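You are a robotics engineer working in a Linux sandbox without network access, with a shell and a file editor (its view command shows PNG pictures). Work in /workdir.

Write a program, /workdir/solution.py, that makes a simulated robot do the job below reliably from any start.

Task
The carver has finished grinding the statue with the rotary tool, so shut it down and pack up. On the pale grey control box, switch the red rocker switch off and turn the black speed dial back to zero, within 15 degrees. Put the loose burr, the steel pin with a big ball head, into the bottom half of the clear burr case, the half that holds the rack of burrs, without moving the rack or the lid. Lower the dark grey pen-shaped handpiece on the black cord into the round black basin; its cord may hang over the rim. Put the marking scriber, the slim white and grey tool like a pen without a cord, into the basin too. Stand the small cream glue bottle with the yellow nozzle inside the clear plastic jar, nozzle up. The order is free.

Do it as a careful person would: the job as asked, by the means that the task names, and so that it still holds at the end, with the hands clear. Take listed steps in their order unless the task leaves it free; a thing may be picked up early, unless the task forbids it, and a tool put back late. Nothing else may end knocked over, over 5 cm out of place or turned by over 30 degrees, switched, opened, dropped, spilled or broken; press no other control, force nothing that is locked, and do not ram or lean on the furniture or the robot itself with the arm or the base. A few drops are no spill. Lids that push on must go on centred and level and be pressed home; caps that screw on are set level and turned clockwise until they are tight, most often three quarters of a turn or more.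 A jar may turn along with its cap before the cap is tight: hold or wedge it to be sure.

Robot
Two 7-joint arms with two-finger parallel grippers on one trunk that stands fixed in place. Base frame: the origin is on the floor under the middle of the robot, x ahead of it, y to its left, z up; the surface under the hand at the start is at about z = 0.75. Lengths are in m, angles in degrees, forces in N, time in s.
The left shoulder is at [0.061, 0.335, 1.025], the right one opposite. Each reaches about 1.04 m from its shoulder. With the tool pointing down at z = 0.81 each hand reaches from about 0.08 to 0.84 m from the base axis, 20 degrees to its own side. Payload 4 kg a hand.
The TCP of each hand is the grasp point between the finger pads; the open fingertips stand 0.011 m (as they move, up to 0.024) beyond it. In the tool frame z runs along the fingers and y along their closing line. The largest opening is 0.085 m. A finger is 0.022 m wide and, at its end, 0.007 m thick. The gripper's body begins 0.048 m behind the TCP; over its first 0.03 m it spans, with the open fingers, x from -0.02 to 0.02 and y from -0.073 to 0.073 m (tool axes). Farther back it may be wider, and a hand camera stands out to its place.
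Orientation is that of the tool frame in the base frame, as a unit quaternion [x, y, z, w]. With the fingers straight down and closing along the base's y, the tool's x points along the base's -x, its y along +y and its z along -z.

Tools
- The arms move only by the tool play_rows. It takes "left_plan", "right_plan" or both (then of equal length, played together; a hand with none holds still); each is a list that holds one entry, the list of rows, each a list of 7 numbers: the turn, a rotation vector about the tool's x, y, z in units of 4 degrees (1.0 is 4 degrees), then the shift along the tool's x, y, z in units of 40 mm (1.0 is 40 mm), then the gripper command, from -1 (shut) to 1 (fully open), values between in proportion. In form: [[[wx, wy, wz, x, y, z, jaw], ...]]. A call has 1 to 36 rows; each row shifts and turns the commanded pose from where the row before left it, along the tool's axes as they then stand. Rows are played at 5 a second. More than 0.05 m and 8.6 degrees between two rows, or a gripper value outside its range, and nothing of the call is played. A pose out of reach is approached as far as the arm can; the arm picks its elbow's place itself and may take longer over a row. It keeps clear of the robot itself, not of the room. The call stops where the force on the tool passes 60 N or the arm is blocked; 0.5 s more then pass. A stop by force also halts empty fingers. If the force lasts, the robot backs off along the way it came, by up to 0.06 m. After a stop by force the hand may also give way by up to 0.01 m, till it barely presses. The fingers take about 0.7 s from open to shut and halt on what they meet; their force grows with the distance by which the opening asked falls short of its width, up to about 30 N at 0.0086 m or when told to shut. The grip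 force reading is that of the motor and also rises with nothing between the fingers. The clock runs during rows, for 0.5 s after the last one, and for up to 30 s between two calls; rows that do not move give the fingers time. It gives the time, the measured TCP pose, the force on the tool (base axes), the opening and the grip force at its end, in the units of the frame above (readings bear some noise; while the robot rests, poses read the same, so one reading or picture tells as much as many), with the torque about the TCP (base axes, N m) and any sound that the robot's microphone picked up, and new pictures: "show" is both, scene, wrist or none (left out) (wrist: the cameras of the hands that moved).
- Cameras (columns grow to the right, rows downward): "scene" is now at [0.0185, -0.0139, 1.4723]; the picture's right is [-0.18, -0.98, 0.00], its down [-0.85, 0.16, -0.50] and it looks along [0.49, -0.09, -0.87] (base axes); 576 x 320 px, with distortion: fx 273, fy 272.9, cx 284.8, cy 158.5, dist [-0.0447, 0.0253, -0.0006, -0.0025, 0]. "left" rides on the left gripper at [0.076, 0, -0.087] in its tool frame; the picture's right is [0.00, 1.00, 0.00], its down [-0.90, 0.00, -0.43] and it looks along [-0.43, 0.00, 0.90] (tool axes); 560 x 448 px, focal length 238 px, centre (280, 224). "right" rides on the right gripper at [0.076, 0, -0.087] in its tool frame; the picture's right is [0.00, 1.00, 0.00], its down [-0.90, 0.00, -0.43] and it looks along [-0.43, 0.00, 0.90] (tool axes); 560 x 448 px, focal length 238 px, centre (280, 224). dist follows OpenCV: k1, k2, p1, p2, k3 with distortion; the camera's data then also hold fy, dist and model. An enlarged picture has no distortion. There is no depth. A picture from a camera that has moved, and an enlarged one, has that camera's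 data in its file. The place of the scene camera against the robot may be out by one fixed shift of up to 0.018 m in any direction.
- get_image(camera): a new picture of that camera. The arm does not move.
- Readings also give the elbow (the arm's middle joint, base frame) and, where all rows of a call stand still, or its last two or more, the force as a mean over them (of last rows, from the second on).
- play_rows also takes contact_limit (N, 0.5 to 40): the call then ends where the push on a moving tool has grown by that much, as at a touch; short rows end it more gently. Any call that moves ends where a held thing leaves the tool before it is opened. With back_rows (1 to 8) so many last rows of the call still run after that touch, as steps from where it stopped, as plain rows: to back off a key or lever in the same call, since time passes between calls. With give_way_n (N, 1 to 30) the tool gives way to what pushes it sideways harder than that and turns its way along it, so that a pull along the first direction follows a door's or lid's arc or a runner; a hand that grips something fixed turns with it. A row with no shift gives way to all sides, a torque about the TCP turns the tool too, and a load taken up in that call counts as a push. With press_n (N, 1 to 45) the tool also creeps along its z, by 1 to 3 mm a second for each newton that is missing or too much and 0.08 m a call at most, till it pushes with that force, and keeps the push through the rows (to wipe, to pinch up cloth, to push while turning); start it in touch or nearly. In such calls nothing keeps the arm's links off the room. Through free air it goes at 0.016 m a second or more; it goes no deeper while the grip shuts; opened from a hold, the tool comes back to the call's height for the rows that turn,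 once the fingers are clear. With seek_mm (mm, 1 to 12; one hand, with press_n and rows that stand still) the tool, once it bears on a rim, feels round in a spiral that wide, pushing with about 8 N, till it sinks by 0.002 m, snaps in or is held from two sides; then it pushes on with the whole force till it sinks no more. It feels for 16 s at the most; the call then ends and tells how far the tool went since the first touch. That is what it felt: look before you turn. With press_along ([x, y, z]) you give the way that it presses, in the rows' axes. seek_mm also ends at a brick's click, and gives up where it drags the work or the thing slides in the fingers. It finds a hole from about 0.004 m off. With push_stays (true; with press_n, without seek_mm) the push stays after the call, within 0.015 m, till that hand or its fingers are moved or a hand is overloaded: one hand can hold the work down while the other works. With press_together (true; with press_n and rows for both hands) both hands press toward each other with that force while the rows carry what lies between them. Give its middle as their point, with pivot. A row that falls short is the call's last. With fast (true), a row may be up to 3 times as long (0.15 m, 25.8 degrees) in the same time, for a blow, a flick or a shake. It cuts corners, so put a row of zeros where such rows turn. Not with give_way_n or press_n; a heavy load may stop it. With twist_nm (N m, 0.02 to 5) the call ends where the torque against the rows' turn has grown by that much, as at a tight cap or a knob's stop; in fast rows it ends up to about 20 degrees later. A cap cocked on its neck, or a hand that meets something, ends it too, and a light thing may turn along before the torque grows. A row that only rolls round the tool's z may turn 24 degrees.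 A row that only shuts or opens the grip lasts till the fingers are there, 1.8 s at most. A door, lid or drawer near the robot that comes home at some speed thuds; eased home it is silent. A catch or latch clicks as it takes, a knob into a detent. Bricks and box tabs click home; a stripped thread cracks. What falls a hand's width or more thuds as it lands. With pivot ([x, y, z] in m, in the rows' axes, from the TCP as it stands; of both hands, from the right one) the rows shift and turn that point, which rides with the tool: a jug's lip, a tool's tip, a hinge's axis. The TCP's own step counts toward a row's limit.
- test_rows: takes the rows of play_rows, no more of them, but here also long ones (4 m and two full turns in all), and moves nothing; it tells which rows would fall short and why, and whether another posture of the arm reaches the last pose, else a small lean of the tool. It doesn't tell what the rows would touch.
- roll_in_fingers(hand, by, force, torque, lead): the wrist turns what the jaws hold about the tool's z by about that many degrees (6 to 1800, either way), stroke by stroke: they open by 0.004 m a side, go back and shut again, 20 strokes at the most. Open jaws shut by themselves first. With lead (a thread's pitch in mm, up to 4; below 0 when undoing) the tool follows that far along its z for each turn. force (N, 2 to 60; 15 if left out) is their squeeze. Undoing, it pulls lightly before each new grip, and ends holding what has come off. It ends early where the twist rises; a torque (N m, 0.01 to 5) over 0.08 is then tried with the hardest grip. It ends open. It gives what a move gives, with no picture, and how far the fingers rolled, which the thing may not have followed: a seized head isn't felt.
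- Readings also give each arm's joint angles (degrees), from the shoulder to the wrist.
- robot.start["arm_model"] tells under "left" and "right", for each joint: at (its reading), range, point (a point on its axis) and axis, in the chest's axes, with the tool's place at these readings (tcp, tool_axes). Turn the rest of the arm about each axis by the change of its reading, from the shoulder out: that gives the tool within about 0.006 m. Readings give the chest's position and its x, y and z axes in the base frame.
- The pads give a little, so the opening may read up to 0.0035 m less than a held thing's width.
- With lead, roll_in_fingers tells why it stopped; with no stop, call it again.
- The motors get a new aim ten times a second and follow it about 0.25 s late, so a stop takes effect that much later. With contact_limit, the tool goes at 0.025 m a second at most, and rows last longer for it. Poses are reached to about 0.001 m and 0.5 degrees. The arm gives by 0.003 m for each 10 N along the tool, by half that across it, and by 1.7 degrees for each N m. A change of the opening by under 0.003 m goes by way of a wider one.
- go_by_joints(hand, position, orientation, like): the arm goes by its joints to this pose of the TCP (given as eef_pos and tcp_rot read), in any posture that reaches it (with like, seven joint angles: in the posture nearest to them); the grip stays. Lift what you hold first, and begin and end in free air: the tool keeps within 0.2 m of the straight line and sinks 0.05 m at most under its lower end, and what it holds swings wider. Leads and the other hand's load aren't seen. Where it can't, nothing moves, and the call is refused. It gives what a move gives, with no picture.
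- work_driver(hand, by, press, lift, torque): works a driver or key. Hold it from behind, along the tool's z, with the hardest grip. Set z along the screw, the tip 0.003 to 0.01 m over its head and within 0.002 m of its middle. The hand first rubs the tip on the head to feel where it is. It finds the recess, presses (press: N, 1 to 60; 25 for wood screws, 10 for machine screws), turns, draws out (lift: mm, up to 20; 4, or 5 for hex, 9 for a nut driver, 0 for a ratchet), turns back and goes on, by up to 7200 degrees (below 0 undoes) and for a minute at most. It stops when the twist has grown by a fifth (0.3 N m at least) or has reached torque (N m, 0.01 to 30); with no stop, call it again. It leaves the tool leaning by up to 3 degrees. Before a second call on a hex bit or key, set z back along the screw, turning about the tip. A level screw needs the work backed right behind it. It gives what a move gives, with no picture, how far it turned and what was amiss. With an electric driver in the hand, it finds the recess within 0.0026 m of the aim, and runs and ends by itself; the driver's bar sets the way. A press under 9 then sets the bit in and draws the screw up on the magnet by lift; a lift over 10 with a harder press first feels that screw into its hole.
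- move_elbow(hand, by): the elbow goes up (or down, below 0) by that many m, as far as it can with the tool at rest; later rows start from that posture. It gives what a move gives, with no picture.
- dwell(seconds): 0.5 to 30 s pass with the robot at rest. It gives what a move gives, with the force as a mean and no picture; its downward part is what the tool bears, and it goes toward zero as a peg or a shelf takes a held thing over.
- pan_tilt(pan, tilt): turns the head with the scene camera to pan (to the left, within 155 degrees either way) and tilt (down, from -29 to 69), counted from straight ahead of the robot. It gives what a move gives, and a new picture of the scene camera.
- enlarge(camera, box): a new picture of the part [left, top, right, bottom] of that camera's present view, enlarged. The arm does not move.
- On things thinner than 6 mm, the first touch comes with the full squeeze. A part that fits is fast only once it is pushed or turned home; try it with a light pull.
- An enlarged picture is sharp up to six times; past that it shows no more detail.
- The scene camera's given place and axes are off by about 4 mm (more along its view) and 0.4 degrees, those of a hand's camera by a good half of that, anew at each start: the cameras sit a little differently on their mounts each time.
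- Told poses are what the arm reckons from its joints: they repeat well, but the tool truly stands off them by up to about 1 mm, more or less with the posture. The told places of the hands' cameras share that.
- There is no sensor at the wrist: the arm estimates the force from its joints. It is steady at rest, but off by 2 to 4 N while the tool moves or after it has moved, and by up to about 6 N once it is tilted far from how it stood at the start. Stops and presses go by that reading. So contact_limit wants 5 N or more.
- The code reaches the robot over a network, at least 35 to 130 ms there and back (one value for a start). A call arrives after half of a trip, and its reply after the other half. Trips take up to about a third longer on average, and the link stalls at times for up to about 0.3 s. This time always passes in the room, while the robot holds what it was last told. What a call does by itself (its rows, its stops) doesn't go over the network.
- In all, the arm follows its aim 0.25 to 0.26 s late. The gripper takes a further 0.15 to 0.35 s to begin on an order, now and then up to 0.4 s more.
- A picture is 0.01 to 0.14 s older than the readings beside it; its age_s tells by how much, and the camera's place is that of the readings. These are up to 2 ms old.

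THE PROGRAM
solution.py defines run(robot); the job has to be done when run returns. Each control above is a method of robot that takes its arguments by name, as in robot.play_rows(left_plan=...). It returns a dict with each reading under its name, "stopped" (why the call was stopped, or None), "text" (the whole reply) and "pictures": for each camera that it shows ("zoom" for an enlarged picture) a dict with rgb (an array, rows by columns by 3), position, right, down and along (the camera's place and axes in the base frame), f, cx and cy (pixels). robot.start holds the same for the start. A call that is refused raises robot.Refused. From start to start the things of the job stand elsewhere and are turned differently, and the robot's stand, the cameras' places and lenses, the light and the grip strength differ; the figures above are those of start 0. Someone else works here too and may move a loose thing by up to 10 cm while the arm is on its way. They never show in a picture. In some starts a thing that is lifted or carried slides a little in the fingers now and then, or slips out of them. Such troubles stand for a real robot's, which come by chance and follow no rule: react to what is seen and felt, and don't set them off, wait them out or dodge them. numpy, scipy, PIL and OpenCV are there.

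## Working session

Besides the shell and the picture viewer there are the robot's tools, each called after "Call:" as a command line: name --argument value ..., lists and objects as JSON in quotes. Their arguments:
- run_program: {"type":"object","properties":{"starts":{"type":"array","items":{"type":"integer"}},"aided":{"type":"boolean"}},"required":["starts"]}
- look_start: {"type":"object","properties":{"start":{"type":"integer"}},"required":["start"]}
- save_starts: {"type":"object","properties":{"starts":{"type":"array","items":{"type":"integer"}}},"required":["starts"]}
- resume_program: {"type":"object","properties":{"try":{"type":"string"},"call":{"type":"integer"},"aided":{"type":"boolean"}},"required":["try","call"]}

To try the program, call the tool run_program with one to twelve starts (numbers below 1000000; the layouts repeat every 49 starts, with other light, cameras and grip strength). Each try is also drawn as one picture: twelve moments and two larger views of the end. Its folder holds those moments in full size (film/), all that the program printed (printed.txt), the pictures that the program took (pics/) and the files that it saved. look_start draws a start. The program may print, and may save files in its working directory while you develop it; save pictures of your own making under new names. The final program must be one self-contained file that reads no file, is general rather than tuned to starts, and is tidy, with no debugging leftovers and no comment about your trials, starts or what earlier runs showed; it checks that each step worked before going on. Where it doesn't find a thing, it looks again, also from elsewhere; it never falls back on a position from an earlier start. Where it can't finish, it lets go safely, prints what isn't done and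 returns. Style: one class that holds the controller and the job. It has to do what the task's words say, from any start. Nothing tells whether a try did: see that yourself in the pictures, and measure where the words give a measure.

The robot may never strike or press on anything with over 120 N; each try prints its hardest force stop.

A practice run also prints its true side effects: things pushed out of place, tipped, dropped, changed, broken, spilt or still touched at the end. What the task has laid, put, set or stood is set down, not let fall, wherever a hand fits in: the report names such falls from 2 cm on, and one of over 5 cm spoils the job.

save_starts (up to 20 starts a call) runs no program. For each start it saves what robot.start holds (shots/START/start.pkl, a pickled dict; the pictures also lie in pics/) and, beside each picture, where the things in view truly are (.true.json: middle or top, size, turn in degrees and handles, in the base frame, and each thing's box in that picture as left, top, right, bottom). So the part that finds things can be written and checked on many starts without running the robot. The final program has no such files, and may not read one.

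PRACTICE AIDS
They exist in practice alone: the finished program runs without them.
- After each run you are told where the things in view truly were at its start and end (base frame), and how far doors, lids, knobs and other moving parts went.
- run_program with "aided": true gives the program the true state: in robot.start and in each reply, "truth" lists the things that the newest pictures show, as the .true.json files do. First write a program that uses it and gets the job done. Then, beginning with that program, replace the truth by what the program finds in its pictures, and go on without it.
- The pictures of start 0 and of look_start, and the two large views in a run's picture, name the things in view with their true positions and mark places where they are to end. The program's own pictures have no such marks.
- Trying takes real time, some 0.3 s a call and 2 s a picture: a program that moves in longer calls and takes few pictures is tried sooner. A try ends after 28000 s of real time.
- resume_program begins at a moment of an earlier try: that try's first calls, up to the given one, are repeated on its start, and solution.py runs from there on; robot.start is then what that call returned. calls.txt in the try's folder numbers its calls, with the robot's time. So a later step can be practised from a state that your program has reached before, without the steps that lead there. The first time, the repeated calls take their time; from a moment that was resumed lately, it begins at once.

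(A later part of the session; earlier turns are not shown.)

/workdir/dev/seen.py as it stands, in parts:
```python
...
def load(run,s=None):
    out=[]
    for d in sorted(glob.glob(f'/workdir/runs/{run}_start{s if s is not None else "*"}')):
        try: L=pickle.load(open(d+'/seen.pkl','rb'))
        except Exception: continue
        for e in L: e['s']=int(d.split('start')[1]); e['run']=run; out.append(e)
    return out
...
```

```bash
cd /workdir && cat src/50_job.py
```

```text
# ---------------------------------------------------------------- the job

# Places from which to search the bench: hand, TCP, lean away from the robot. The first two of each
# hand take in most of it.
LOOKOUTS = [("right", (0.36, -0.25, 1.05), 0), ("right", (0.66, -0.28, 1.03), 25),
            ("left", (0.38, 0.28, 1.08), 0), ("left", (0.60, 0.22, 1.06), 10),
            ("right", (0.44, -0.42, 1.02), 0), ("left", (0.40, 0.06, 1.06), 0),
            ("left", (0.36, 0.50, 1.05), 0), ("right", (0.52, -0.12, 1.04), 10),
            ("right", (0.34, -0.55, 1.05), 0), ("left", (0.56, 0.36, 1.10), 0)]
FIRST_LOOKOUT = {"case": 0, "burr": 0, "control box": 1, "basin": 2, "jar": 2, "bottle": 2,
                 "fallen bottle": 2, "scriber": 3, "handpiece": 3}
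PARKED = {"left": np.array([0.36, 0.50, 1.07]), "right": np.array([0.36, -0.56, 1.07])}
ELBOW_UP = [-35.0, 8.0, 0.0, 93.0, 0.0, 80.0, 35.0]  # about the joint angles of either parked arm
CRUISE = 0.155  # how high over the bench an empty hand travels
SKIM = 0.022  # how high a load is lifted at first, and how high the burr is carried where the way is free
ATTEMPTS = 10
TOO_DEAR = 20  # the cost from which a plan is given up
OUT_OF_REACH = "out of reach"


class PackUp:
    """Drives the two arms through the job and checks each step. Mishaps raise RuntimeError."""

    def __init__(self, robot):
        self.robot = robot
        self.readings = dict(robot.start)
        self.opening = {hand: FULL_OPENING for hand in SHOULDER}
        self.finger_fit = {hand: -600 * (CAMERA_SHIFTS ** 2).sum(1) for hand in SHOULDER}
        self.loads = {}  # by hand: what it holds, the grip, the grasp, the width and the tool's pose at the pick
        self.places = {}
        self.last_seen = {name: LOOKOUTS[number][1] for name, number in FIRST_LOOKOUT.items()}
        self.hints = {}  # by thing: a place that deserves a close look
        self.vain_searches = 0
        self.let_go = set()  # things that have left the fingers and may be in their containers
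        self.trying = None  # the thing and the grasp of the pick that is under way
        self.refused = {name: [] for name in CHORES}  # grasps that have failed on a thing as it lies
        self.litter = {"case": 0.0, "basin": 0.0}
        self.presses = 0
        self.setting = 0.0

    # ------------------------------------------------------------ moving

    def pose(self, hand):
        return (np.array(self.readings[hand + "_eef_pos"], float),
                Rotation.from_quat(self.readings[hand + "_tcp_rot"]).as_matrix())

    def width(self, hand):
        return self.readings[hand + "_grip_width"]

    def play(self, hand, poses, **options):
        """Leads the tool through the poses, one row each; tells why it didn't get to the last, if it didn't."""
        jaw = float(np.clip(2 * self.opening[hand] / FULL_OPENING - 1, -1, 1))
        for first in range(0, len(poses), 36):
            rows, (position, R) = [], self.pose(hand)
            for target, turned in poses[first:first + 36]:
                spin = np.degrees(Rotation.from_matrix(R.T @ turned).as_rotvec())
                rows.append([*map(float, spin / 4), *map(float, (target - position) @ R / 0.04), jaw])
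                position, R = target, turned
            reply = self.robot.play_rows(**{hand + "_plan": [rows]}, **options)
            self.readings.update(reply)
            if reply["stopped"]:
                return reply["stopped"]
            if np.linalg.norm(self.pose(hand)[0] - position) > 0.01 or turn_between(self.pose(hand)[1], R) > 6:
                return OUT_OF_REACH
        return None

    def path(self, hand, corners, step):
        """Poses along straight stretches, turning the way that keeps the last joint off its stop."""
        position, R = self.pose(hand)
        yaw, lean = yaw_and_lean(R)
        roll = self.readings[hand + "_joint angles"][6] * (1 if hand == "right" else -1)
        easy = bearing_of_wrist(hand, (position, R)) + 180 + roll
        yaw, poses = easy + wrapped(yaw - easy), []
        for target, turned in corners:
            target = within_reach(hand, target, turned)
            new_yaw, new_lean = yaw_and_lean(turned)
            easy = bearing_of_wrist(hand, (target, turned)) + 180
            near = abs(wrapped(new_yaw - yaw)) < 20
            new_yaw = yaw + wrapped(new_yaw - yaw) if near else easy + wrapped(new_yaw - easy)
            angle = np.hypot(new_yaw - yaw, np.degrees(np.linalg.norm(new_lean - lean)))
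            count = int(np.ceil(max(np.linalg.norm(target - position) / step, angle / 7, 1e-6)))
            for part in np.arange(1, count + 1) / count:
                tilt = Rotation.from_rotvec(lean + part * (new_lean - lean)).as_matrix()
                R = tilt @ leaning(yaw + part * (new_yaw - yaw))
                place = within_reach(hand, position + part * (target - position), R)
                before = poses[-1][0] if poses else self.pose(hand)[0]
                pieces = int(np.linalg.norm(place - before) / 0.048) + 1
                poses += [(before + (place - before) * k / pieces, R) for k in range(1, pieces + 1)]
            position, yaw, lean = target, new_yaw, new_lean
        return poses

    def move(self, hand, *corners, step=0.04, **options):
        """Moves along straight stretches; tells why it was stopped, if it was. Out of reach, it turns back."""
        start, poses = self.pose(hand), self.path(hand, corners, step)
        stopped = self.play(hand, poses + poses[-1:], **options)
        self.check_hold(hand)
        if stopped == OUT_OF_REACH:
            position, R = self.pose(hand)
            reached = np.argmin([np.linalg.norm(p - position) + turn_between(turned, R) / 300 for p, turned in poses])
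            self.play(hand, self.path(hand, poses[:reached][::-1] + [start], step))
            raise RuntimeError(f"the {hand} arm can't get there")
        return stopped

    def shift(self, hand, offset, **options):
        position, R = self.pose(hand)
        return self.move(hand, (position + offset, R), **options)

    def safe_height(self, hand, R, carry=None):
        """The TCP height at which a hand and its load pass over the things on the bench, or `carry` over it."""
        lowest = lowest_point(R, self.width(hand))
        if hand not in self.loads:
            return BENCH + CRUISE - lowest
        name, grasp = self.loads[hand]["name"], self.loads[hand]["grasp"]
        underside = (BULK[name] * [1, 1, 0] - grasp[0]) @ grasp[1] @ R.T
        return BENCH + (carry or CHORES[name]["carry"]) - min(lowest, underside[:, 2].min())

    def follow(self, hand, corners):
        if self.move(hand, *corners, step=0.025 if hand in self.loads else 0.04):
            raise RuntimeError(f"the {hand} arm was stopped on its way")

    def travel(self, hand, goal):
        """Goes to a pose over the top of the things on the bench."""
        here = self.pose(hand)
        height = max(self.safe_height(hand, R) for _, R in (here, goal))
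        corners = [(np.append(position[:2], max(position[2], height)), R) for position, R in (here, goal)]
        if apart(here[0], goal[0]) < 0.03 and turn_between(here[1], goal[1]) < 20:
            corners = []
        self.follow(hand, corners + [goal])

    def low_way(self, hand, goal):
        """Corners of a way that keeps the load low by going round things: here, beside a pose, over it."""
        load, here = self.loads[hand], self.pose(hand)
        obstacles = self.bulk(load["name"])
        tree = cKDTree(obstacles)
        options = []
        for carry, distance, bearing in itertools.product((SKIM, 0.045, 0.085), (0.05, 0.09, 0.14), range(0, 360, 15)):
            beside = goal[0] + distance * unit(bearing)
            toward_edge = max(min(here[0][0], goal[0][0], 0.27) - beside[0], 0)
            options.append((60 * carry + 5 * (apart(here[0], beside) + distance) + 40 * toward_edge, carry, beside))
        best = (np.inf, None)
        for cost, carry, beside in sorted(options, key=lambda option: option[0]):
            if cost > best[0]:
                break
            corners = [(np.append(position[:2], self.safe_height(hand, R, carry)), R)
                       for position, R in (here, (beside, goal[1]), goal)]
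            poses = tuple(map(np.array, zip(*self.path(hand, corners, 0.01))))
            positions, R = compose(poses, inverse(load["grasp"]))
            body = positions[:, None] + BULK[load["name"]] @ np.swapaxes(R, 1, 2)
            gap = np.minimum(tree.query(body)[0], body[..., 2] - BENCH).min()
            over_lid = apart(positions, compose(self.places["case"], (LID, np.eye(3)))[0]).min() < 0.06
            cost += (crowding(poses, self.width(hand), obstacles, 0.008).max() + strain(hand, poses).max()
                     + (max(0.011 - gap, 0) / 0.002) ** 2 + over_lid + 40 * (body[..., 2].max(0).min() - BENCH - carry))
            if cost < best[0]:
                best = cost, corners
        return best[1]

    def feel_toward(self, hand, goal, step, limit=6):
        """Creeps toward a pose until something resists twice over; tells how far short it ended."""
        short = np.inf
        for _ in range(4):
            stopped = self.move(hand, goal, step=step, contact_limit=limit)
            before, short = short, np.linalg.norm(self.pose(hand)[0] - goal[0])
            if not stopped or short < 0.002 or before - short < 0.002:
                break
        return short

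    def set_opening(self, hand, opening):
        self.opening[hand] = opening
        self.play(hand, [self.pose(hand)] * 2)

    def check_hold(self, hand):
        load = self.loads.get(hand)
        if load and (self.width(hand) < 0.001 or abs(self.width(hand) - load["width"]) > 0.005):
            raise RuntimeError(f"the {load['name']} has slipped")

    def park(self, hand):
        """Takes a hand out of the other's way and brings its elbow back up."""
        if apart(self.pose(hand)[0], PARKED[hand]) > 0.02:
            self.travel(hand, (PARKED[hand], leaning(180)))
            if abs(self.readings[hand + "_joint angles"][2]) > 45:
                with contextlib.suppress(self.robot.Refused):
                    self.readings.update(self.robot.go_by_joints(
                        hand=hand, position=PARKED[hand].tolist(), orientation=[1, 0, 0, 0], like=ELBOW_UP))

    def make_room(self, hand):
        self.park("left" if hand == "right" else "right")

    # ------------------------------------------------------------ seeing

    def view_of(self, hand, picture):
        """A picture with the camera's place corrected by where it has seen the fingertips."""
        shift = CAMERA_SHIFTS[np.argmax(self.finger_fit[hand])]
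        position = picture["position"] + shift @ np.array([picture["right"], picture["down"], picture["along"]])
        return make_view({**picture, "position": position}, self.pose(hand), self.width(hand))

    def look(self, hand):
        """A new view from a hand's camera; empty fingers in it help to place the camera."""
        reply = self.robot.get_image(camera=hand)
        self.readings.update(reply)
        picture = reply["pictures"][hand]
        if hand not in self.loads and self.width(hand) > 0.01:
            self.finger_fit[hand] += fingertip_fit(make_view(picture), self.pose(hand), self.width(hand))
        return self.view_of(hand, picture)

    def close_up(self, hand, view, points):
        """An enlargement of the part of a view that shows the points."""
        columns, rows = project(view, points)
        height, width = view["rgb"].shape[:2]
        half = np.clip(max(np.ptp(columns), np.ptp(rows) * width / height) * 0.62 + 8, width / 12, width / 2)
        if half > 0.36 * width or "enlarged" in view:
            return view
        half = np.array([half, half * height / width])
        middle = [(columns.min() + columns.max()) / 2, (rows.min() + rows.max()) / 2]
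        middle = np.clip(middle, half, [width, height] - half)
        reply = self.robot.enlarge(camera=hand, box=[int(round(v)) for v in (*(middle - half), *(middle + half))])
        return self.view_of(hand, {**reply["pictures"]["zoom"], "enlarged": True})

    def spot(self, hand, view, name, centre, radius):
        """Seeks a thing round a place in a view; gives its pose and the picture that shows it, or None.

        Less evidence will do for a thing that is just where it was seen before."""
        shape, known = SHAPES[name], self.places.get(name)
        rough = candidates(view, shape, centre, radius, 5)
        if known:
            rough.append((np.append(known[0][:2], centre[2]), known[1]))
        for pose, score in sorted((best_fit(view, shape, pose) for pose in rough), key=lambda fit: -fit[1])[:3]:
            mark = shape["mark"] - (0.08 if known and is_near(shape, pose, known, 0.006) else 0)
            if score > mark - 0.08:
                points = np.vstack([clue["rows"][:, :3] for clue in shape["clues"]])
                closer = self.close_up(hand, view, pose[0] + points @ pose[1].T)
                pose, score = best_fit(closer, shape, pose)
                if score > mark:
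                    return pose, closer
                if apart(pose[0], self.last_seen[name]) < 0.2:
                    self.hints.setdefault(name, pose[0])
        return None

    def search(self, hand, pose, names):
        """Looks down from a pose and notes the places of those of the things that it shows."""
        self.make_room(hand)
        self.opening[hand] = FULL_OPENING
        self.travel(hand, pose)
        view = self.look(hand)
        for name in names:
            below = np.append(view["position"][:2], BENCH)
            found = self.spot(hand, view, name, below, min(0.8 * (view["position"][2] - BENCH), 0.32))
            if found:
                self.places[name] = found[0]

    def survey(self):
        """Takes a first look over the whole bench."""
        for number in (2, 3, 0, 1):
            hand, position, lean = LOOKOUTS[number]
            names = [name for name, first in FIRST_LOOKOUT.items() if first == number and name != "fallen bottle"]
            self.search(hand, (np.array(position), leaning(180, lean)), names)

    def find(self, *names):
        """Searches until one of the things is seen: close up on a hint, else from the lookouts. Gives its name."""
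        lookouts = sorted(LOOKOUTS, key=lambda lookout: apart(lookout[1], self.last_seen[names[0]]))
        while not any(name in self.places for name in names):
            hinted = [name for name in names if name in self.hints]
            if hinted:
                point = np.append(self.hints.pop(hinted[0])[:2], BENCH)
                hand = "left" if point[1] > -0.05 else "right"
                self.search(hand, vantage(hand, point, 0.28, 180, -UP), names)
                self.hints = {name: hint for name, hint in self.hints.items() if name not in names}
            elif lookouts:
                hand, position, lean = lookouts.pop(0)
< truncated lines 269-305 >
...ror(f"the {name} isn't where it was")

    # ------------------------------------------------------------ the control box

    def inspect_box(self, back):
        """Looks at the control box from `back` in front of its dial, or else from near there."""
        self.find("control box")
        self.make_room("right")
        for offset in ([-back, 0.01, 0.22], [-back - 0.02, 0.05, 0.25], [-back, -0.05, 0.25]):
            self.travel("right", compose(self.places["control box"], (np.array(offset), leaning(180, 25))))
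            view = self.spot_again("right", "control box")
            if view:
                return view
        self.forget("control box")
        raise RuntimeError("the control box isn't where it was")

    def is_off(self):
        """Looks whether the display has gone dark, once the rocker has been pressed."""
        if not self.presses:
            return False
        self.inspect_box(0.19)
        position, R = self.places["control box"]
        panel = position + PANEL @ R.T
        return display_is_dark(self.close_up("right", self.look("right"), panel), panel)

    def press_rocker(self):
        """Presses the rocker's near end down with the edge of the shut fingertips."""
        self.opening["right"] = 0.0
        self.inspect_box(0.07)
        options = []
        for lean in (15, 25, 35):
            R = leaning(180, lean)
            tip = ROCKER + [-0.008, 0, 0] - R @ np.array([-0.010, 0, 0.0235])
            options.append(compose(self.places["control box"], (tip, R)))
        position, R = min(options, key=lambda pose: strain("right", pose) + abs(pose[1][2, 2] + 0.9))
        self.move("right", (position + 0.06 * UP, R), (position + 0.025 * UP, R))
        self.move("right", (position, R), step=0.002, contact_limit=min(12 + 3 * self.presses, 21))
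        self.presses += 1
        self.shift("right", 0.05 * UP)

    def is_at_zero(self):
        """Reads the dial's setting from its white line."""
        self.opening["right"] = 0.055
        self.inspect_box(0.07)
        box_pose = self.places["control box"]
        view = self.close_up("right", self.look("right"), box_pose[0] + disc((0, 0, DIAL_TOP), 0.022))
        self.setting = (DIAL_ZERO - pointer_heading(view, box_pose) + 45) % 360 - 45
        return abs(self.setting) < 7

    def turn_dial(self):
        """Turns the dial counter-clockwise by its setting, stroke by stroke, or until it meets its stop."""
        def stroke(lean, middle):
            R = leaning(180 + middle + swings, lean, middle + swings)
            pads = (DIAL_GRIP + 0.0002 * max(lean - 25, 0)) * UP
            return compose(self.places["control box"], (pads - 0.014 * R[:, :, 2], R))

        angle = abs(self.setting) + 3
        count = int(np.ceil(angle / 60))
        swings = np.linspace(-0.5, 0.5, int(angle / count / 3) + 2) * angle / count
        choice = min(itertools.product((20, 25, 30, 35), (0, -10, 10, -20, 20)),
                     key=lambda option: strain("right", stroke(*option)).max() + 0.01 * option[0])
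        poses = list(zip(*stroke(*choice)))
        position, R = poses[0]
        for _ in range(count):
            self.move("right", (position + 0.04 * UP, R))
            if self.feel_toward("right", (position, R), 0.006, limit=8) > 0.005:
                raise RuntimeError("the fingers didn't get round the dial")
            self.set_opening("right", 0.03)
            if not 0.033 < self.width("right") < 0.042:
                raise RuntimeError("the fingers missed the dial")
            at_stop = self.play("right", poses[1:], twist_nm=0.4)
            self.set_opening("right", 0.055)
            self.shift("right", 0.04 * UP)
            if at_stop:
                return

    # ------------------------------------------------------------ packing

    def bulk(self, *left_out):
        """Points on the tops of the known things, but for those named."""
        points = [position + BULK[name] @ R.T for name, (position, R) in self.places.items() if name not in left_out]
        return np.vstack(points + [np.empty((0, 3))])

    def rests(self, name):
        """Poses in which a thing may be set down, with costs."""
        job = CHORES[name]
        place = self.places[job["target"]]
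        cord = heading_of(self.places.get("control box", (place[0] + unit(0),))[0] - place[0])
        return free_rests(job, job["rests"](place, cord), self.bulk(name, job["target"]))

    def plan_grasp(self, name):
        """The hand, the grip and the grasp with which to take a thing."""
        place, rests, obstacles = self.places[name], self.rests(name), self.bulk(name)
        usual = LOOKOUTS[FIRST_LOOKOUT[name]][0]
        best = (TOO_DEAR, None)
        for hold, hand in itertools.product(CHORES[name]["grips"], sorted(SHOULDER, key=lambda hand: hand != usual)):
            penalty = float(hand != usual)
            cost, grasp = best_grasp(hand, hold, place, rests, obstacles, self.refused[name], best[0] - penalty)
            if grasp:
                best = cost + penalty, (hand, hold, grasp)
        if not best[1]:
            raise RuntimeError(f"the {name} can't be got at")
        return best[1]

    def plan_rest(self, hand):
        """The tool's pose for setting its load down."""
        load = self.loads[hand]
        cost, pose = best_rest(hand, load["hold"], load["grasp"], self.rests(load["name"]), self.bulk(load["name"]))
        if cost > TOO_DEAR:
            raise RuntimeError(f"the {load['name']} can't be set down out of this grasp")
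        return pose

    def hover_over(self, name):
        """Brings an open hand over a thing until a fresh look shows it there; gives the plan."""
        for _ in range(4):
            hand, hold, grasp = self.plan_grasp(name)
            self.trying = name, grasp
            expected = self.places[name]
            position, R = compose(expected, grasp)
            self.make_room(hand)
            self.opening[hand] = hold["opening"]
            self.travel(hand, (position - 0.12 * R[:, 2], R))
            looks_down = (R @ normalised(0.14 * UP - CAMERA))[2] < -0.6
            if not (looks_down and self.spot_again(hand, name)):
                self.look_down_on(hand, name, yaw_and_lean(R)[0])
            if is_near(SHAPES[name], self.places[name], expected, 0.008):
                return hand, hold, grasp
        raise RuntimeError(f"the {name} keeps moving")

    def pick(self, name):
        """Takes a thing off the bench, after a last look from just over it; gives the hand that holds it."""
        for _ in range(2):
            hand, hold, grasp = self.hover_over(name)
            position, R = compose(self.places[name], grasp)
            self.travel(hand, (position - 0.09 * R[:, 2], R))
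            self.feel_toward(hand, (position - 0.045 * R[:, 2], R), 0.008)
            if self.is_still_there(hand, name):
                break
        self.feel_toward(hand, (position - 0.012 * R[:, 2], R), 0.008)
        self.feel_toward(hand, (position - hold["touch"] * UP, R), 0.003, limit=5)
        if self.pose(hand)[0][2] > position[2] + 0.0055:
            raise RuntimeError(f"something is in the way of taking the {name}")
        growth = fingertips(np.mean(hold["widths"])) - fingertips(hold["opening"])
        if hold["touch"] and growth > 0.001:
            self.shift(hand, (growth - 0.001) * UP)
        self.set_opening(hand, 0.0)
        if not hold["widths"][0] < self.width(hand) < hold["widths"][1]:
            raise RuntimeError(f"the fingers missed the {name}")
        self.loads[hand] = {"name": name, "hold": hold, "width": self.width(hand), "origin": self.pose(hand),
                            "grasp": centred(compose(inverse(self.places[name]), self.pose(hand)))}
        self.shift(hand, SKIM * UP, step=0.01)
        return hand

    def lower(self, hand, goal):
        """Lowers the load to a pose from above, and on until it rests; tells how far short of the pose it ended."""
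        position, R = goal
        height = max(self.safe_height(hand, R) - position[2], 0.05)
        self.travel(hand, (position + height * UP, R))
        self.feel_toward(hand, (position + 0.02 * UP, R), 0.008)
        self.feel_toward(hand, (position - 0.015 * UP, R), 0.003, limit=5)
        return self.pose(hand)[0][2] - position[2]

    def skim_into_case(self, hand):
        """Carries the burr just over the bench into its case; tells how far short of its place it ended."""
        self.follow(hand, self.low_way(hand, self.plan_rest(hand))[:2])
        if not self.is_still_there(hand, "case"):
            self.look_down_on(hand, "case", yaw_and_lean(self.pose(hand)[1])[0])
        goal = self.plan_rest(hand)
        self.follow(hand, self.low_way(hand, goal))
        return self.feel_toward(hand, goal, 0.004, limit=5)

    def release(self, hand):
        """Opens the fingers a little and notes where the load now lies."""
        load = self.loads.pop(hand)
        self.places[load["name"]] = compose(self.pose(hand), inverse(load["grasp"]))
        self.set_opening(hand, load["hold"]["release"])

    def set_down(self, hand):
        """Carries the load to its place, lowers it until it rests and lets go."""
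        name = self.loads[hand]["name"]
        job = CHORES[name]
        for _ in range(2):
            if name == "burr":
                short, way_out = self.skim_into_case(hand), -self.pose(hand)[1][:, 2]
            else:
                if job["target"] != name:
                    self.look_down_on(hand, job["target"], yaw_and_lean(self.plan_rest(hand)[1])[0])
                short, way_out = self.lower(hand, self.plan_rest(hand)), UP
            if short < job["leeway"]:
                self.release(hand)
            position, R = self.pose(hand)
            clear = position + 0.02 * way_out
            self.move(hand, (clear, R), (clear + max(0.08 - short, 0) * UP, R), step=0.012)
            if hand not in self.loads:
                self.trying, self.refused[name] = None, []
                return
        raise RuntimeError(f"something is in the way of setting the {name} down")

    def stow(self, name):
        """Takes a thing to its container; a fallen bottle is only stood up on the bench."""
        self.find(CHORES[name]["target"])
        if name in self.let_go:
            self.forget(name)
        if name == "bottle" and self.find(name, "fallen bottle") != name:
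            self.set_down(self.pick("fallen bottle"))
            self.forget("fallen bottle")
            return
        self.places.pop("fallen bottle", None)
        self.find(name)
        self.set_down(self.pick(name))
        self.let_go.add(name)

    def is_stowed(self, name):
        """Looks into the thing's container; the first look only shows how it is without the thing."""
        target, hand = CHORES[name]["target"], LOOKOUTS[FIRST_LOOKOUT[name]][0]
        self.find(target)
        self.opening[hand] = 0.06
        under_rack = -0.35 * self.places[target][1][:, 1] * (target == "case")
        view = self.look_down_on(hand, target, sight=normalised(under_rack - UP))
        place = self.places[target]
        if target == "jar":
            found = name in self.let_go and self.spot(hand, view, name, place[0] + FLOOR * UP, 0.025)
            return bool(found) and apart(found[0][0], place[0]) < 0.025
        covered = litter(view, place, *FLOORS[target])
        if name not in self.let_go:
            self.litter[target] = covered
            return False
        found = target == "case" and self.spot(hand, view, name, place[0] + FLOOR * UP, 0.07)
        if found:
            ends = compose(inverse(place), found[0])
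            return bool((np.abs(ends[0] + BULK[name] @ ends[1].T)[:, :2] < CASE_FLOOR).all())
        return covered > self.litter[target] + CHORES[name]["covers"]

    # ------------------------------------------------------------ mishaps and the whole job

    def put_back(self, hand):
        """Sets the load down where it was taken from, carrying it high in case it has slid down."""
        load = self.loads[hand]
        load["width"] = self.width(hand)
        ends = self.pose(hand), load["origin"]
        height = max(self.safe_height(hand, R) for _, R in ends) + 0.05
        self.follow(hand, [(np.append(position[:2], height), R) for position, R in ends])
        self.lower(hand, load["origin"])
        self.release(hand)

    def recover(self):
        """Gets both hands empty and clear of the bench, and notes a grasp that has failed."""
        if self.trying:
            name, grasp = self.trying
            self.refused[name].append(grasp)
            self.trying = None
        for hand in SHOULDER:
            if hand in self.loads and self.width(hand) > 0.001:
                with contextlib.suppress(RuntimeError, self.robot.Refused):
                    self.put_back(hand)
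            if hand in self.loads:
                name = self.loads[hand]["name"]
                self.release(hand)
                self.forget(name)
                self.let_go.add(name)
                self.refused[name] = []
            if self.width(hand) > self.opening[hand] + 0.002:
                self.set_opening(hand, min(self.width(hand) + 0.012, FULL_OPENING))
            position, R = self.pose(hand)
            rise = self.safe_height(hand, R) - position[2]
            if rise > 0.005:
                self.shift(hand, rise * normalised(UP - R[:, 2]), step=0.015)

    def attempt(self, step):
        """Runs a step and gives its result, or None after clearing up a mishap."""
        try:
            return step()
        except (RuntimeError, self.robot.Refused) as mishap:
            print(f"Mishap: {mishap}.")
            with contextlib.suppress(RuntimeError, self.robot.Refused):
                self.recover()
        return None

    def see_to(self, is_done, do):
        """Repeats a step until a look shows it done; tells whether it is."""
        self.vain_searches = 0
        for _ in range(ATTEMPTS):
            done = self.attempt(is_done)
            if done or self.vain_searches > 1:
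                return bool(done)
            if done is not None:
                self.attempt(do)
        return bool(self.attempt(is_done))

    def run(self):
        steps = {"switch the control box off": (self.is_off, self.press_rocker),
                 "turn the dial to zero": (self.is_at_zero, self.turn_dial)}
        for name in ("burr", "scriber", "handpiece", "bottle"):
            steps[f"put the {name} into the {CHORES[name]['target']}"] = (
                functools.partial(self.is_stowed, name), functools.partial(self.stow, name))
        self.attempt(self.survey)
        left_over = [words for words, step in steps.items() if not self.see_to(*step)]
        for hand in SHOULDER:
            self.attempt(functools.partial(self.park, hand))
        print("Not done: " + "; ".join(left_over) + "." if left_over else "All done.")


def run(robot):
    PackUp(robot).run()
```

```bash
cd /workdir && python - <<'E'
from PIL import Image
import json
d='runs/019_start138/pics/'
names=['074_right','075_zoom','079_right','083_right','095_right','102_right','112_right','113_zoom','115_right']
W,H=560,448
im=Image.new('RGB',(W*3,H*3))
for i,n in enumerate(names):
    im.paste(Image.open(d+n+'.png').convert('RGB').resize((W,H)),((i%3)*W,(i//3)*H))
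    j=json.load(open(d+n+'.json')); print(n,{k:j[k] for k in j if k in('position','along','right')})
im.save('view/a.png')
E
ls runs/019_start138 runs/019_start138/film
```

```text
074_right {'position': [0.2848, -0.1845, 1.0174], 'right': [0.9844, -0.0061, 0.1759], 'along': [0.1557, -0.4345, -0.8871]}
075_zoom {'position': [0.2848, -0.1844, 1.0174], 'right': [0.9844, -0.0061, 0.176], 'along': [0.1558, -0.4348, -0.887]}
079_right {'position': [0.4912, -0.4141, 0.9766], 'right': [-0.9989, -0.0459, 0.0077], 'along': [-0.0268, 0.4309, -0.902]}
083_right {'position': [0.4908, -0.4126, 0.9024], 'right': [-0.9993, -0.0381, -0.0013], 'along': [-0.0153, 0.4314, -0.902]}
095_right {'position': [0.27, -0.2519, 0.9248], 'right': [0.2541, 0.9528, -0.1666], 'along': [0.6158, -0.2922, -0.7317]}
102_right {'position': [0.1901, -0.1392, 0.9251], 'right': [0.2536, 0.9523, -0.1695], 'along': [0.6122, -0.2937, -0.7341]}
112_right {'position': [0.2857, -0.1844, 1.0167], 'right': [0.9852, 0.0025, 0.1717], 'along': [0.1557, -0.4354, -0.8867]}
113_zoom {'position': [0.2857, -0.1844, 1.0167], 'right': [0.9852, 0.0027, 0.1717], 'along': [0.1558, -0.4353, -0.8867]}
115_right {'position': [0.3548, -0.2148, 1.0278], 'right': [0.0012, -1.0, -0.0023], 'along': [-0.4291, 0.0015, -0.9033]}
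runs/019_start138:
calls.txt
film
film.png
pics
printed.txt
solution.py

runs/019_start138/film:
00_0s.png
01_18s.png
02_45s.png
03_62s.png
04_83s.png
05_110s.png
06_133s.png
07_171s.png
08_204s.png
09_248s.png
10_312s.png
11_353s.png
```

View /workdir/view/a.png

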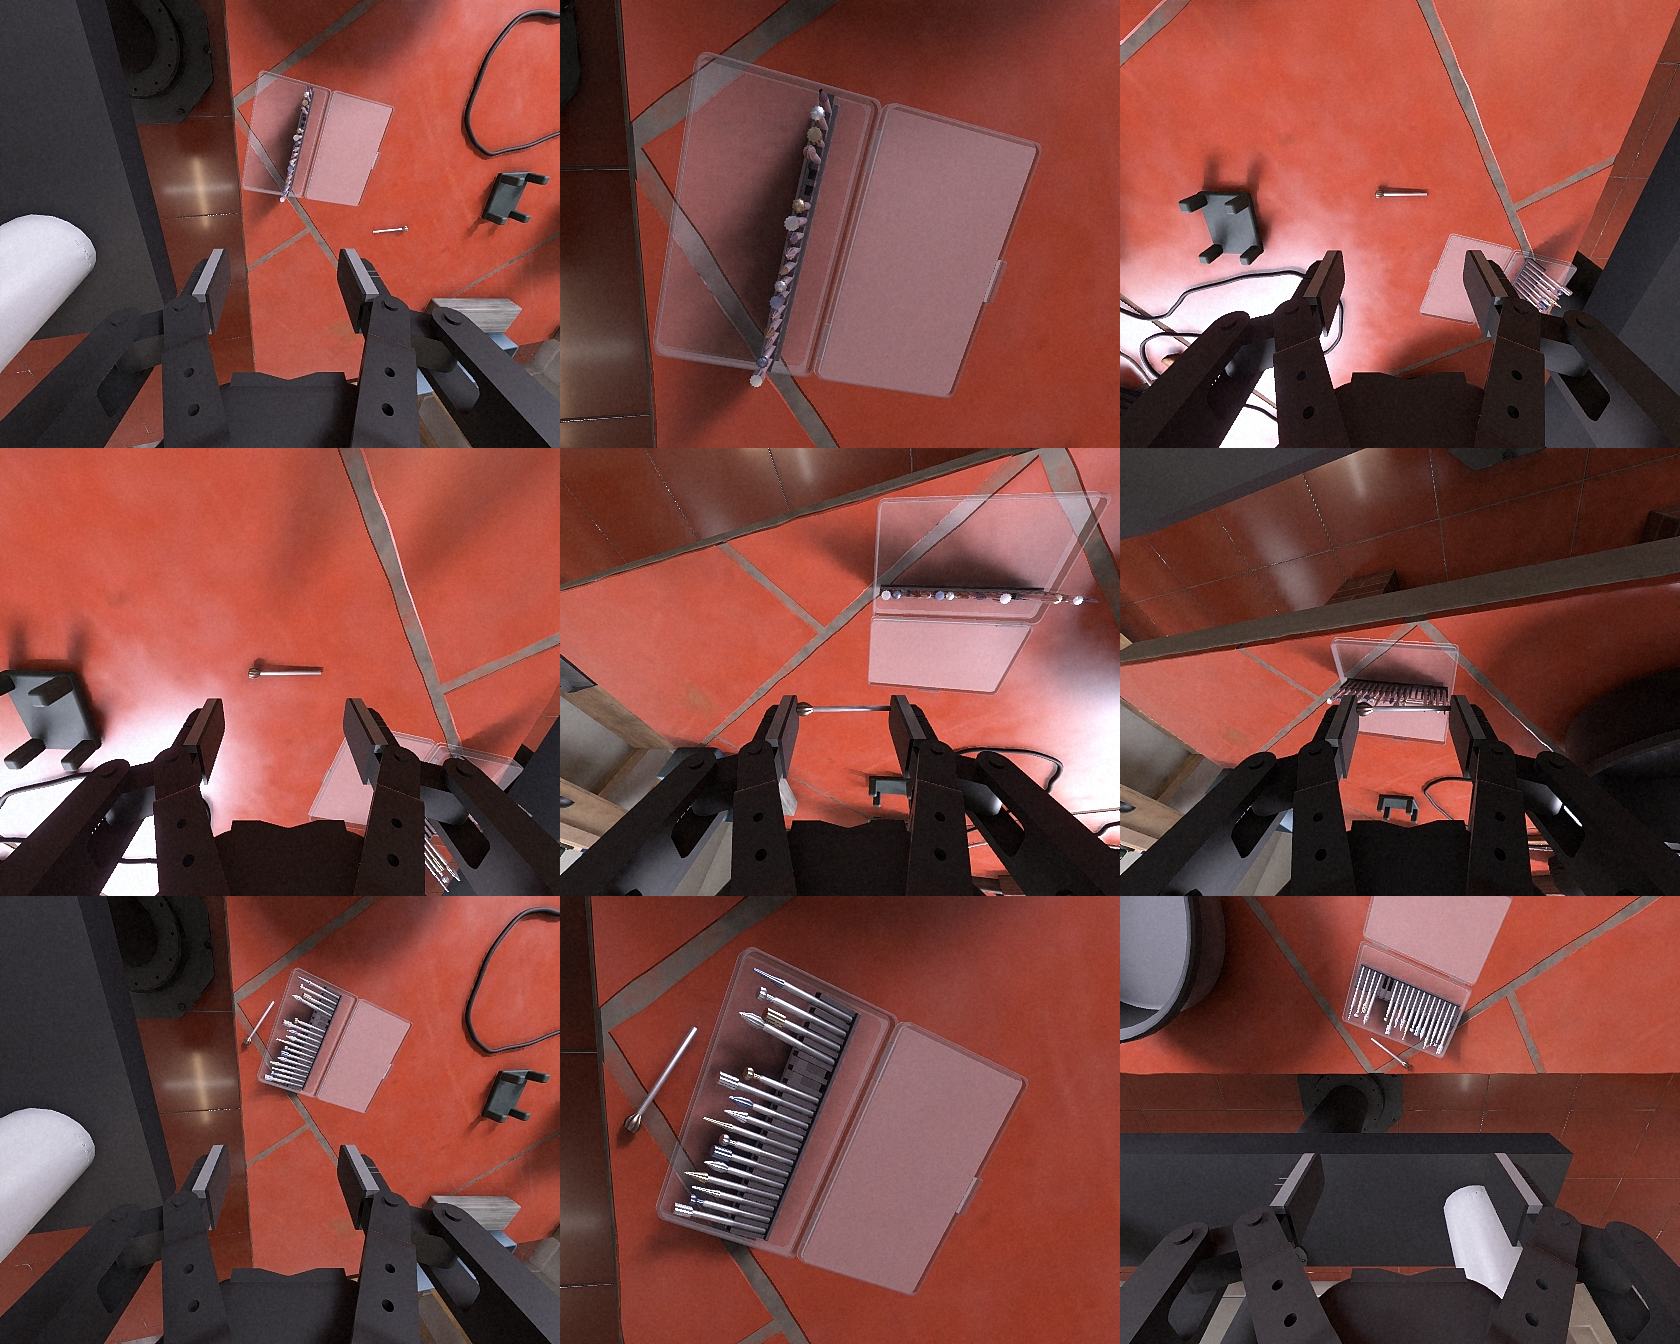

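```bash
cd /workdir && sed -n 262,310p src/50_job.py; cat src/40_plans.py
```

```text
            if hinted:
                point = np.append(self.hints.pop(hinted[0])[:2], BENCH)
                hand = "left" if point[1] > -0.05 else "right"
                self.search(hand, vantage(hand, point, 0.28, 180, -UP), names)
                self.hints = {name: hint for name, hint in self.hints.items() if name not in names}
            elif lookouts:
                hand, position, lean = lookouts.pop(0)
                self.search(hand, (np.array(position), leaning(180, lean)), names)
            else:
                self.vain_searches += 1
                raise RuntimeError(f"the {names[0]} can't be found")
        return next(name for name in names if name in self.places)

    def forget(self, name):
        """Gives up a thing's place, which stays as a hint for the next search."""
        if name in self.places:
            self.last_seen[name] = self.hints[name] = self.places.pop(name)[0]

    def spot_again(self, hand, name, radius=0.13):
        """Takes a new look at a thing from where the hand is; gives the picture, or None if it's gone."""
        centre = np.append(self.places[name][0][:2], BENCH)
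        found = self.spot(hand, self.look(hand), name, centre, radius)
        if found:
            self.places[name] = found[0]
        return found and found[1]

    def is_still_there(self, hand, name):
        """Checks a thing's place from close by; what the gripper hides counts neither for it nor against it."""
        view = dict(self.look(hand), unseen=CLOSE_MARK)
        return refine(view, CLOSE_SHAPES[name], self.places[name])[1] > CLOSE_MARK

    def look_down_on(self, hand, name, yaw=180, sight=-UP):
        """Brings the camera over a thing, higher each time that it isn't seen there; gives the picture."""
        self.make_room(hand)
        for distance in max(0.25, 2.3 * SHAPES[name]["size"]) + np.array([0, 0.06, 0.12, 0.06]):
            centre = self.places[name][0]
            position, R = vantage(hand, centre, distance, yaw, sight)
            rise = max(self.safe_height(hand, R) - position[2], 0)
            self.travel(hand, (position + rise * sight / sight[2], R))
            view = self.spot_again(hand, name)
            if view and apart(self.places[name][0], centre) < 0.03:
                return view
        self.forget(name)
        raise RuntimeError(f"the {name} isn't where it was")

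    # ------------------------------------------------------------ the control box

    def inspect_box(self, back):
        """Looks at the control box from `back` in front of its dial, or else from near there."""
# ---------------------------------------------------------------- grasps and set-downs

def rail(start, end, count):
    return np.linspace(start, end, count)


def frame_edges(x, y0, y1, height):
    corners = [(-x, y0, height), (x, y0, height), (x, y1, height), (-x, y1, height)]
    return np.vstack([rail(a, b, 13) for a, b in zip(corners, corners[1:] + corners[:1])])


# Points on the top of each thing, of which the gripper keeps clear.
BULK = {
    "control box": np.vstack([frame_edges(0.07, -0.067, 0.067, 0.088) - [0.019, 0, 0], disc((0, 0, 0.116), 0.018)]),
    "burr": rail((-0.026, 0, 0.005), (0.026, 0, 0.007), 6),
    "case": np.vstack([frame_edges(0.056, -0.036, 0.034, 0.012), frame_edges(0.058, -0.112, -0.04, 0.01),
                       rail((-0.055, 0.005, 0.057), (0.055, 0.005, 0.057), 13),
                       rail((-0.055, -0.003, 0.035), (0.055, -0.003, 0.035), 13),
                       rail((-0.055, -0.017, 0.022), (0.055, -0.017, 0.022), 13)]),
    "handpiece": np.vstack([rail((-0.09, y, 0.022), (0.07, y, 0.022), 12) for y in (-0.01, 0.01)]),
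    "scriber": np.vstack([rail((-0.078, y, 0.015), (0.07, y, 0.01), 12) for y in (-0.006, 0.006)]),
    "bottle": np.vstack([disc((0, 0, 0.04), 0.0175), rail((0, 0, 0.06), (0, 0, 0.098), 3)]),
    "fallen bottle": np.vstack([rail((-0.056, y, 0.03), (0.04, 0, 0.02), 7) for y in (-0.015, 0.015)]),
    "jar": np.vstack([disc((0, 0, height), 0.045, 28) for height in (0.05, 0.094)]),
    "basin": np.vstack([disc((0, 0, z), radius, 48) for z, radius in ((0.072, 0.115), (0.072, 0.102), (0.035, 0.096))]),
}


def grip(pitches, lengthwise, openings, widths, yaws=(0, 180), rolls=(0,), sideways=(0,),
         height=0.0, depth=0.0, gap=0.0, touch=0.0, price=0.0, dear_pitch=25):
    """One way to hold a thing: tool poses in its frame, with costs.

    The pads meet it at `height`, `depth` behind their tips, and stay `gap` over the bench, or feel for the
    bench by up to `touch` further. With the poses go the fingers' openings before the pick and after the
    set-down, and the widths that a good hold reads."""
    yaw, pitch, roll, x, y = grid(yaws, pitches, rolls, lengthwise, sideways)
    R = turn("x", roll) @ leaning(yaw, pitch, yaw)
    positions = np.stack([x, y, height + 0 * x], -1) - (fingertips(openings[0]) - depth) * R[:, :, 2]
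    positions[:, 2] = np.maximum(positions[:, 2], gap - lowest_point(R, openings[0]))
    costs = price + (pitch / dear_pitch) ** 2 + (roll / 15) ** 2 + 60 * np.abs(x - lengthwise[0]) + 200 * np.abs(y)
    return {"grasps": (positions, R), "costs": costs, "opening": openings[0], "release": openings[1],
            "widths": widths, "touch": touch}


def centred(grasp):
    """The grasp once the fingers have pushed the thing to their middle."""
    position, R = grasp
    return position - (position @ R[:, 1]) * R[:, 1], R


def rests_in_case(case, _):
    """Places for the burr on or just over the free floor, rolled so that the gripper leans off the rack."""
    x, y, lift, roll, tilt, flip = grid([0, -0.014, 0.014], np.arange(0.008, 0.027, 0.002), np.arange(1, 7) * 0.003,
                                        [0, 5, 10, 16, 25, 34], [0, -10, 10, -17, 17, -23, 23, -29, 29], [0, 180])
    R = turn("xyz", -roll, tilt, flip)
    positions = np.stack([x, y, FLOOR + 0.0025 + lift], -1) - 0.0025 * R[:, :, 2]
    fits = 0.026 * np.abs(R[:, 2, 0]) < lift
    costs = 70 * lift + 8 * np.abs(x) + (tilt / 30) ** 2 + (roll / 60) ** 2
    return *compose(case, (positions[fits], R[fits])), costs[fits]


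def rests_in_basin(basin, cord_heading, side_steps, wanted_side, tilt):
    """Places for a long tool on the basin's floor, best with its rear end toward the cord."""
    swing, side = grid(np.arange(-180, 180, 12), side_steps)
    R = turn("zy", cord_heading + 180 + swing, tilt)
    positions = basin[0] + (FLOOR + 0.075 * np.sin(np.radians(tilt))) * UP + side[:, None] * R[:, :, 1]
    return positions, R, swing, 15 * np.abs(np.abs(side) - wanted_side)


def rests_for_scriber(basin, cord_heading):
    positions, R, swing, costs = rests_in_basin(basin, cord_heading, [-0.03, -0.02, 0.02, 0.03], 0.03, 0)
    return positions, R, costs + 2 * np.sin(np.radians(swing)) ** 2


def rests_for_handpiece(basin, cord_heading):
    positions, R, swing, costs = rests_in_basin(basin, cord_heading, [-0.02, -0.01, 0, 0.01, 0.02], 0, 10)
    return positions, R, costs + (swing / 35) ** 2


def rests_in_jar(jar, _):
    yaw, distance, bearing = grid(np.arange(0, 360, 15), [0, 0.005, 0.01], np.arange(0, 360, 45))
    return jar[0] + FLOOR * UP + distance[:, None] * unit(bearing), turn("z", yaw), 60 * distance


def rests_on_bench(fallen, _):
    """Places near a fallen bottle for standing it up, or so nearly that it settles on its base.

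    At a price it may be laid down again instead, pointing outward beside the left arm, where that is easy."""
    distance, bearing, yaw, rise = grid([0.02, 0.07, 0.12, 0.18], range(0, 360, 30), range(0, 360, 15), [90, 80, 72, 0])
    R = turn("zy", yaw, -rise)
    spots = fallen[0] + distance[:, None] * unit(bearing)
    positions = spots + 0.0565 * (rise > 0)[:, None] * R[:, :, 0]
    lying = 4.5 + (wrapped(yaw - 90) / 40) ** 2 + 10 * apart(spots, (0.33, 0.47))
    costs = 4 * distance + 30 * np.maximum(np.abs(spots[:, 0] - 0.36) - 0.08, 0)
    return positions, R, costs + np.where(rise > 0, ((90 - rise) / 16) ** 2, lying)


PITCHES = [0, -12, 12, -24, 24, -34, 34]
# For each thing: its container, its rests there and its grips; how high over the bench it is carried;
# how far short a set-down may end; the area that it covers at least; points along it.
CHORES = {
    "burr": dict(
        target="case", rests=rests_in_case, carry=0.085, leeway=0.005, covers=0.00006,
        grips=[grip(yaws=[90, 270], pitches=[0], lengthwise=[0], sideways=[0, -0.004, 0.004, -0.008, 0.008],
                    gap=0.003, touch=0.006, openings=(0.066, 0.058), widths=(0.046, 0.056)),
               grip(pitches=PITCHES[:5], lengthwise=[-0.002, 0.005, -0.011, -0.018], sideways=[0, -0.003, 0.003],
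                    touch=0.003, openings=(0.014, 0.007), widths=(0.0012, 0.0075), price=2)]),
    "scriber": dict(
        target="basin", rests=rests_for_scriber, carry=0.112, leeway=0.03, covers=0.0008,
        grips=[grip(pitches=PITCHES, lengthwise=[-0.032, -0.06, 0.01, 0.04], sideways=[0, -0.007, 0.007],
                    height=0.0095, depth=0.007, gap=0.003, openings=(0.045, 0.03), widths=(0.008, 0.023))],
        body=rail((-0.07, 0, 0.01), (0.06, 0, 0.01), 8)),
    "handpiece": dict(
        target="basin", rests=rests_for_handpiece, carry=0.112, leeway=0.03, covers=0.0008,
        grips=[grip(pitches=PITCHES, lengthwise=[-0.034, -0.058, 0.004, 0.035], sideways=[0, -0.007, 0.007],
                    height=0.0135, depth=0.008, gap=0.004, openings=(0.055, 0.042), widths=(0.017, 0.033))],
        body=rail((-0.07, 0, 0.014), (0.06, 0, 0.014), 8)),
    "bottle": dict(
        target="jar", rests=rests_in_jar, carry=0.12, leeway=0.016,
        grips=[grip(yaws=range(0, 360, 15), pitches=[0, -9, 9, -18, 18, -27, 27], lengthwise=[0],
                    height=0.054, openings=(0.04, 0.026), widths=(0.015, 0.024))]),
    "fallen bottle": dict(
        target="fallen bottle", rests=rests_on_bench, carry=0.11, leeway=0.016,
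        grips=[grip(pitches=range(-56, 57, 8), dear_pitch=70, rolls=[0, -15, 15, -30, 30], lengthwise=[0.001],
                    height=0.0175, depth=0.004, gap=0.003, openings=(0.034, 0.028), widths=(0.015, 0.024)),
               grip(pitches=range(-40, 41, 10), dear_pitch=70, rolls=[0, -15, 15], lengthwise=[-0.036, -0.048],
                    height=0.0175, depth=0.008, gap=0.003, openings=(0.05, 0.046), widths=(0.029, 0.04), price=3)],
        body=np.vstack([rail((-0.05, y, 0.0175), (0.13, y, 0.0175), 7) for y in (-0.025, 0.025)])),
}
# The part of a container's floor in which a thing is looked for, and the width that it stays under.
FLOORS = {"case": ((-0.05, -0.008), (0.05, 0.031), 0.0055), "basin": ((-0.062, -0.062), (0.062, 0.062), 0.037)}


def crowding(pose, opening, obstacles, margin=0.005):
    """Cost of tool poses for coming near the obstacles."""
    if not len(obstacles):
        return np.zeros(len(pose[0]))
    return (np.maximum(margin - clearance(pose, opening, obstacles), 0) / 0.002) ** 2


def free_rests(job, rests, others):
    """The rests, made dearer where the thing itself would lie against other things."""
    positions, R, costs = rests
    if "body" not in job or not len(others):
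        return rests
    body = positions[:, None] + job["body"] @ np.swapaxes(R, 1, 2)
    nearest = cKDTree(others[:, :2]).query(body[..., :2])[0].min(1)
    return positions, R, costs + (np.maximum(0.03 - nearest, 0) / 0.008) ** 2


def best_rest(hand, hold, grasp, rests, obstacles):
    """The cheapest tool pose for setting a thing down out of this grasp, and its cost."""
    positions, R = compose(rests[:2], centred(grasp))
    costs = rests[2] + strain(hand, (positions, R)) + 100 * (R[:, 2, 2] > -0.53)
    floor = min(BENCH + FLOOR, rests[0][:, 2].min())
    costs += 10 * (positions[:, 2] + lowest_point(R, hold["release"]) < floor + 0.001)
    order = np.argsort(costs)
    best = (np.inf, None)
    for batch in np.array_split(order, len(order) // 300 + 1):
        if costs[batch[0]] > best[0]:
            break
        total = costs[batch] + crowding((positions[batch], R[batch]), hold["release"], obstacles)
        if total.min() < best[0]:
            choice = batch[total.argmin()]
            best = total.min(), (positions[choice], R[choice])
    return best


def best_grasp(hand, hold, place, rests, obstacles, refused, bound):
    """The grasp (in the thing's frame) that is cheapest for both the pick and the set-down, and its cost."""
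    positions, R = hold["grasps"]
    tools = compose(place, (positions, R))
    costs = hold["costs"] + strain(hand, tools) + crowding(tools, hold["opening"], obstacles)
    for position, turned in refused:
        costs += (np.linalg.norm(R - turned, axis=(1, 2)) < 0.5) * (2 + 2 * (apart(positions, position) < 0.003))
    best = (bound, None)
    for i in np.argsort(costs):
        if costs[i] > best[0]:
            break
        total = costs[i] + best_rest(hand, hold, (positions[i], R[i]), rests, obstacles)[0]
        if total < best[0]:
            best = total, (positions[i], R[i])
    return best
```

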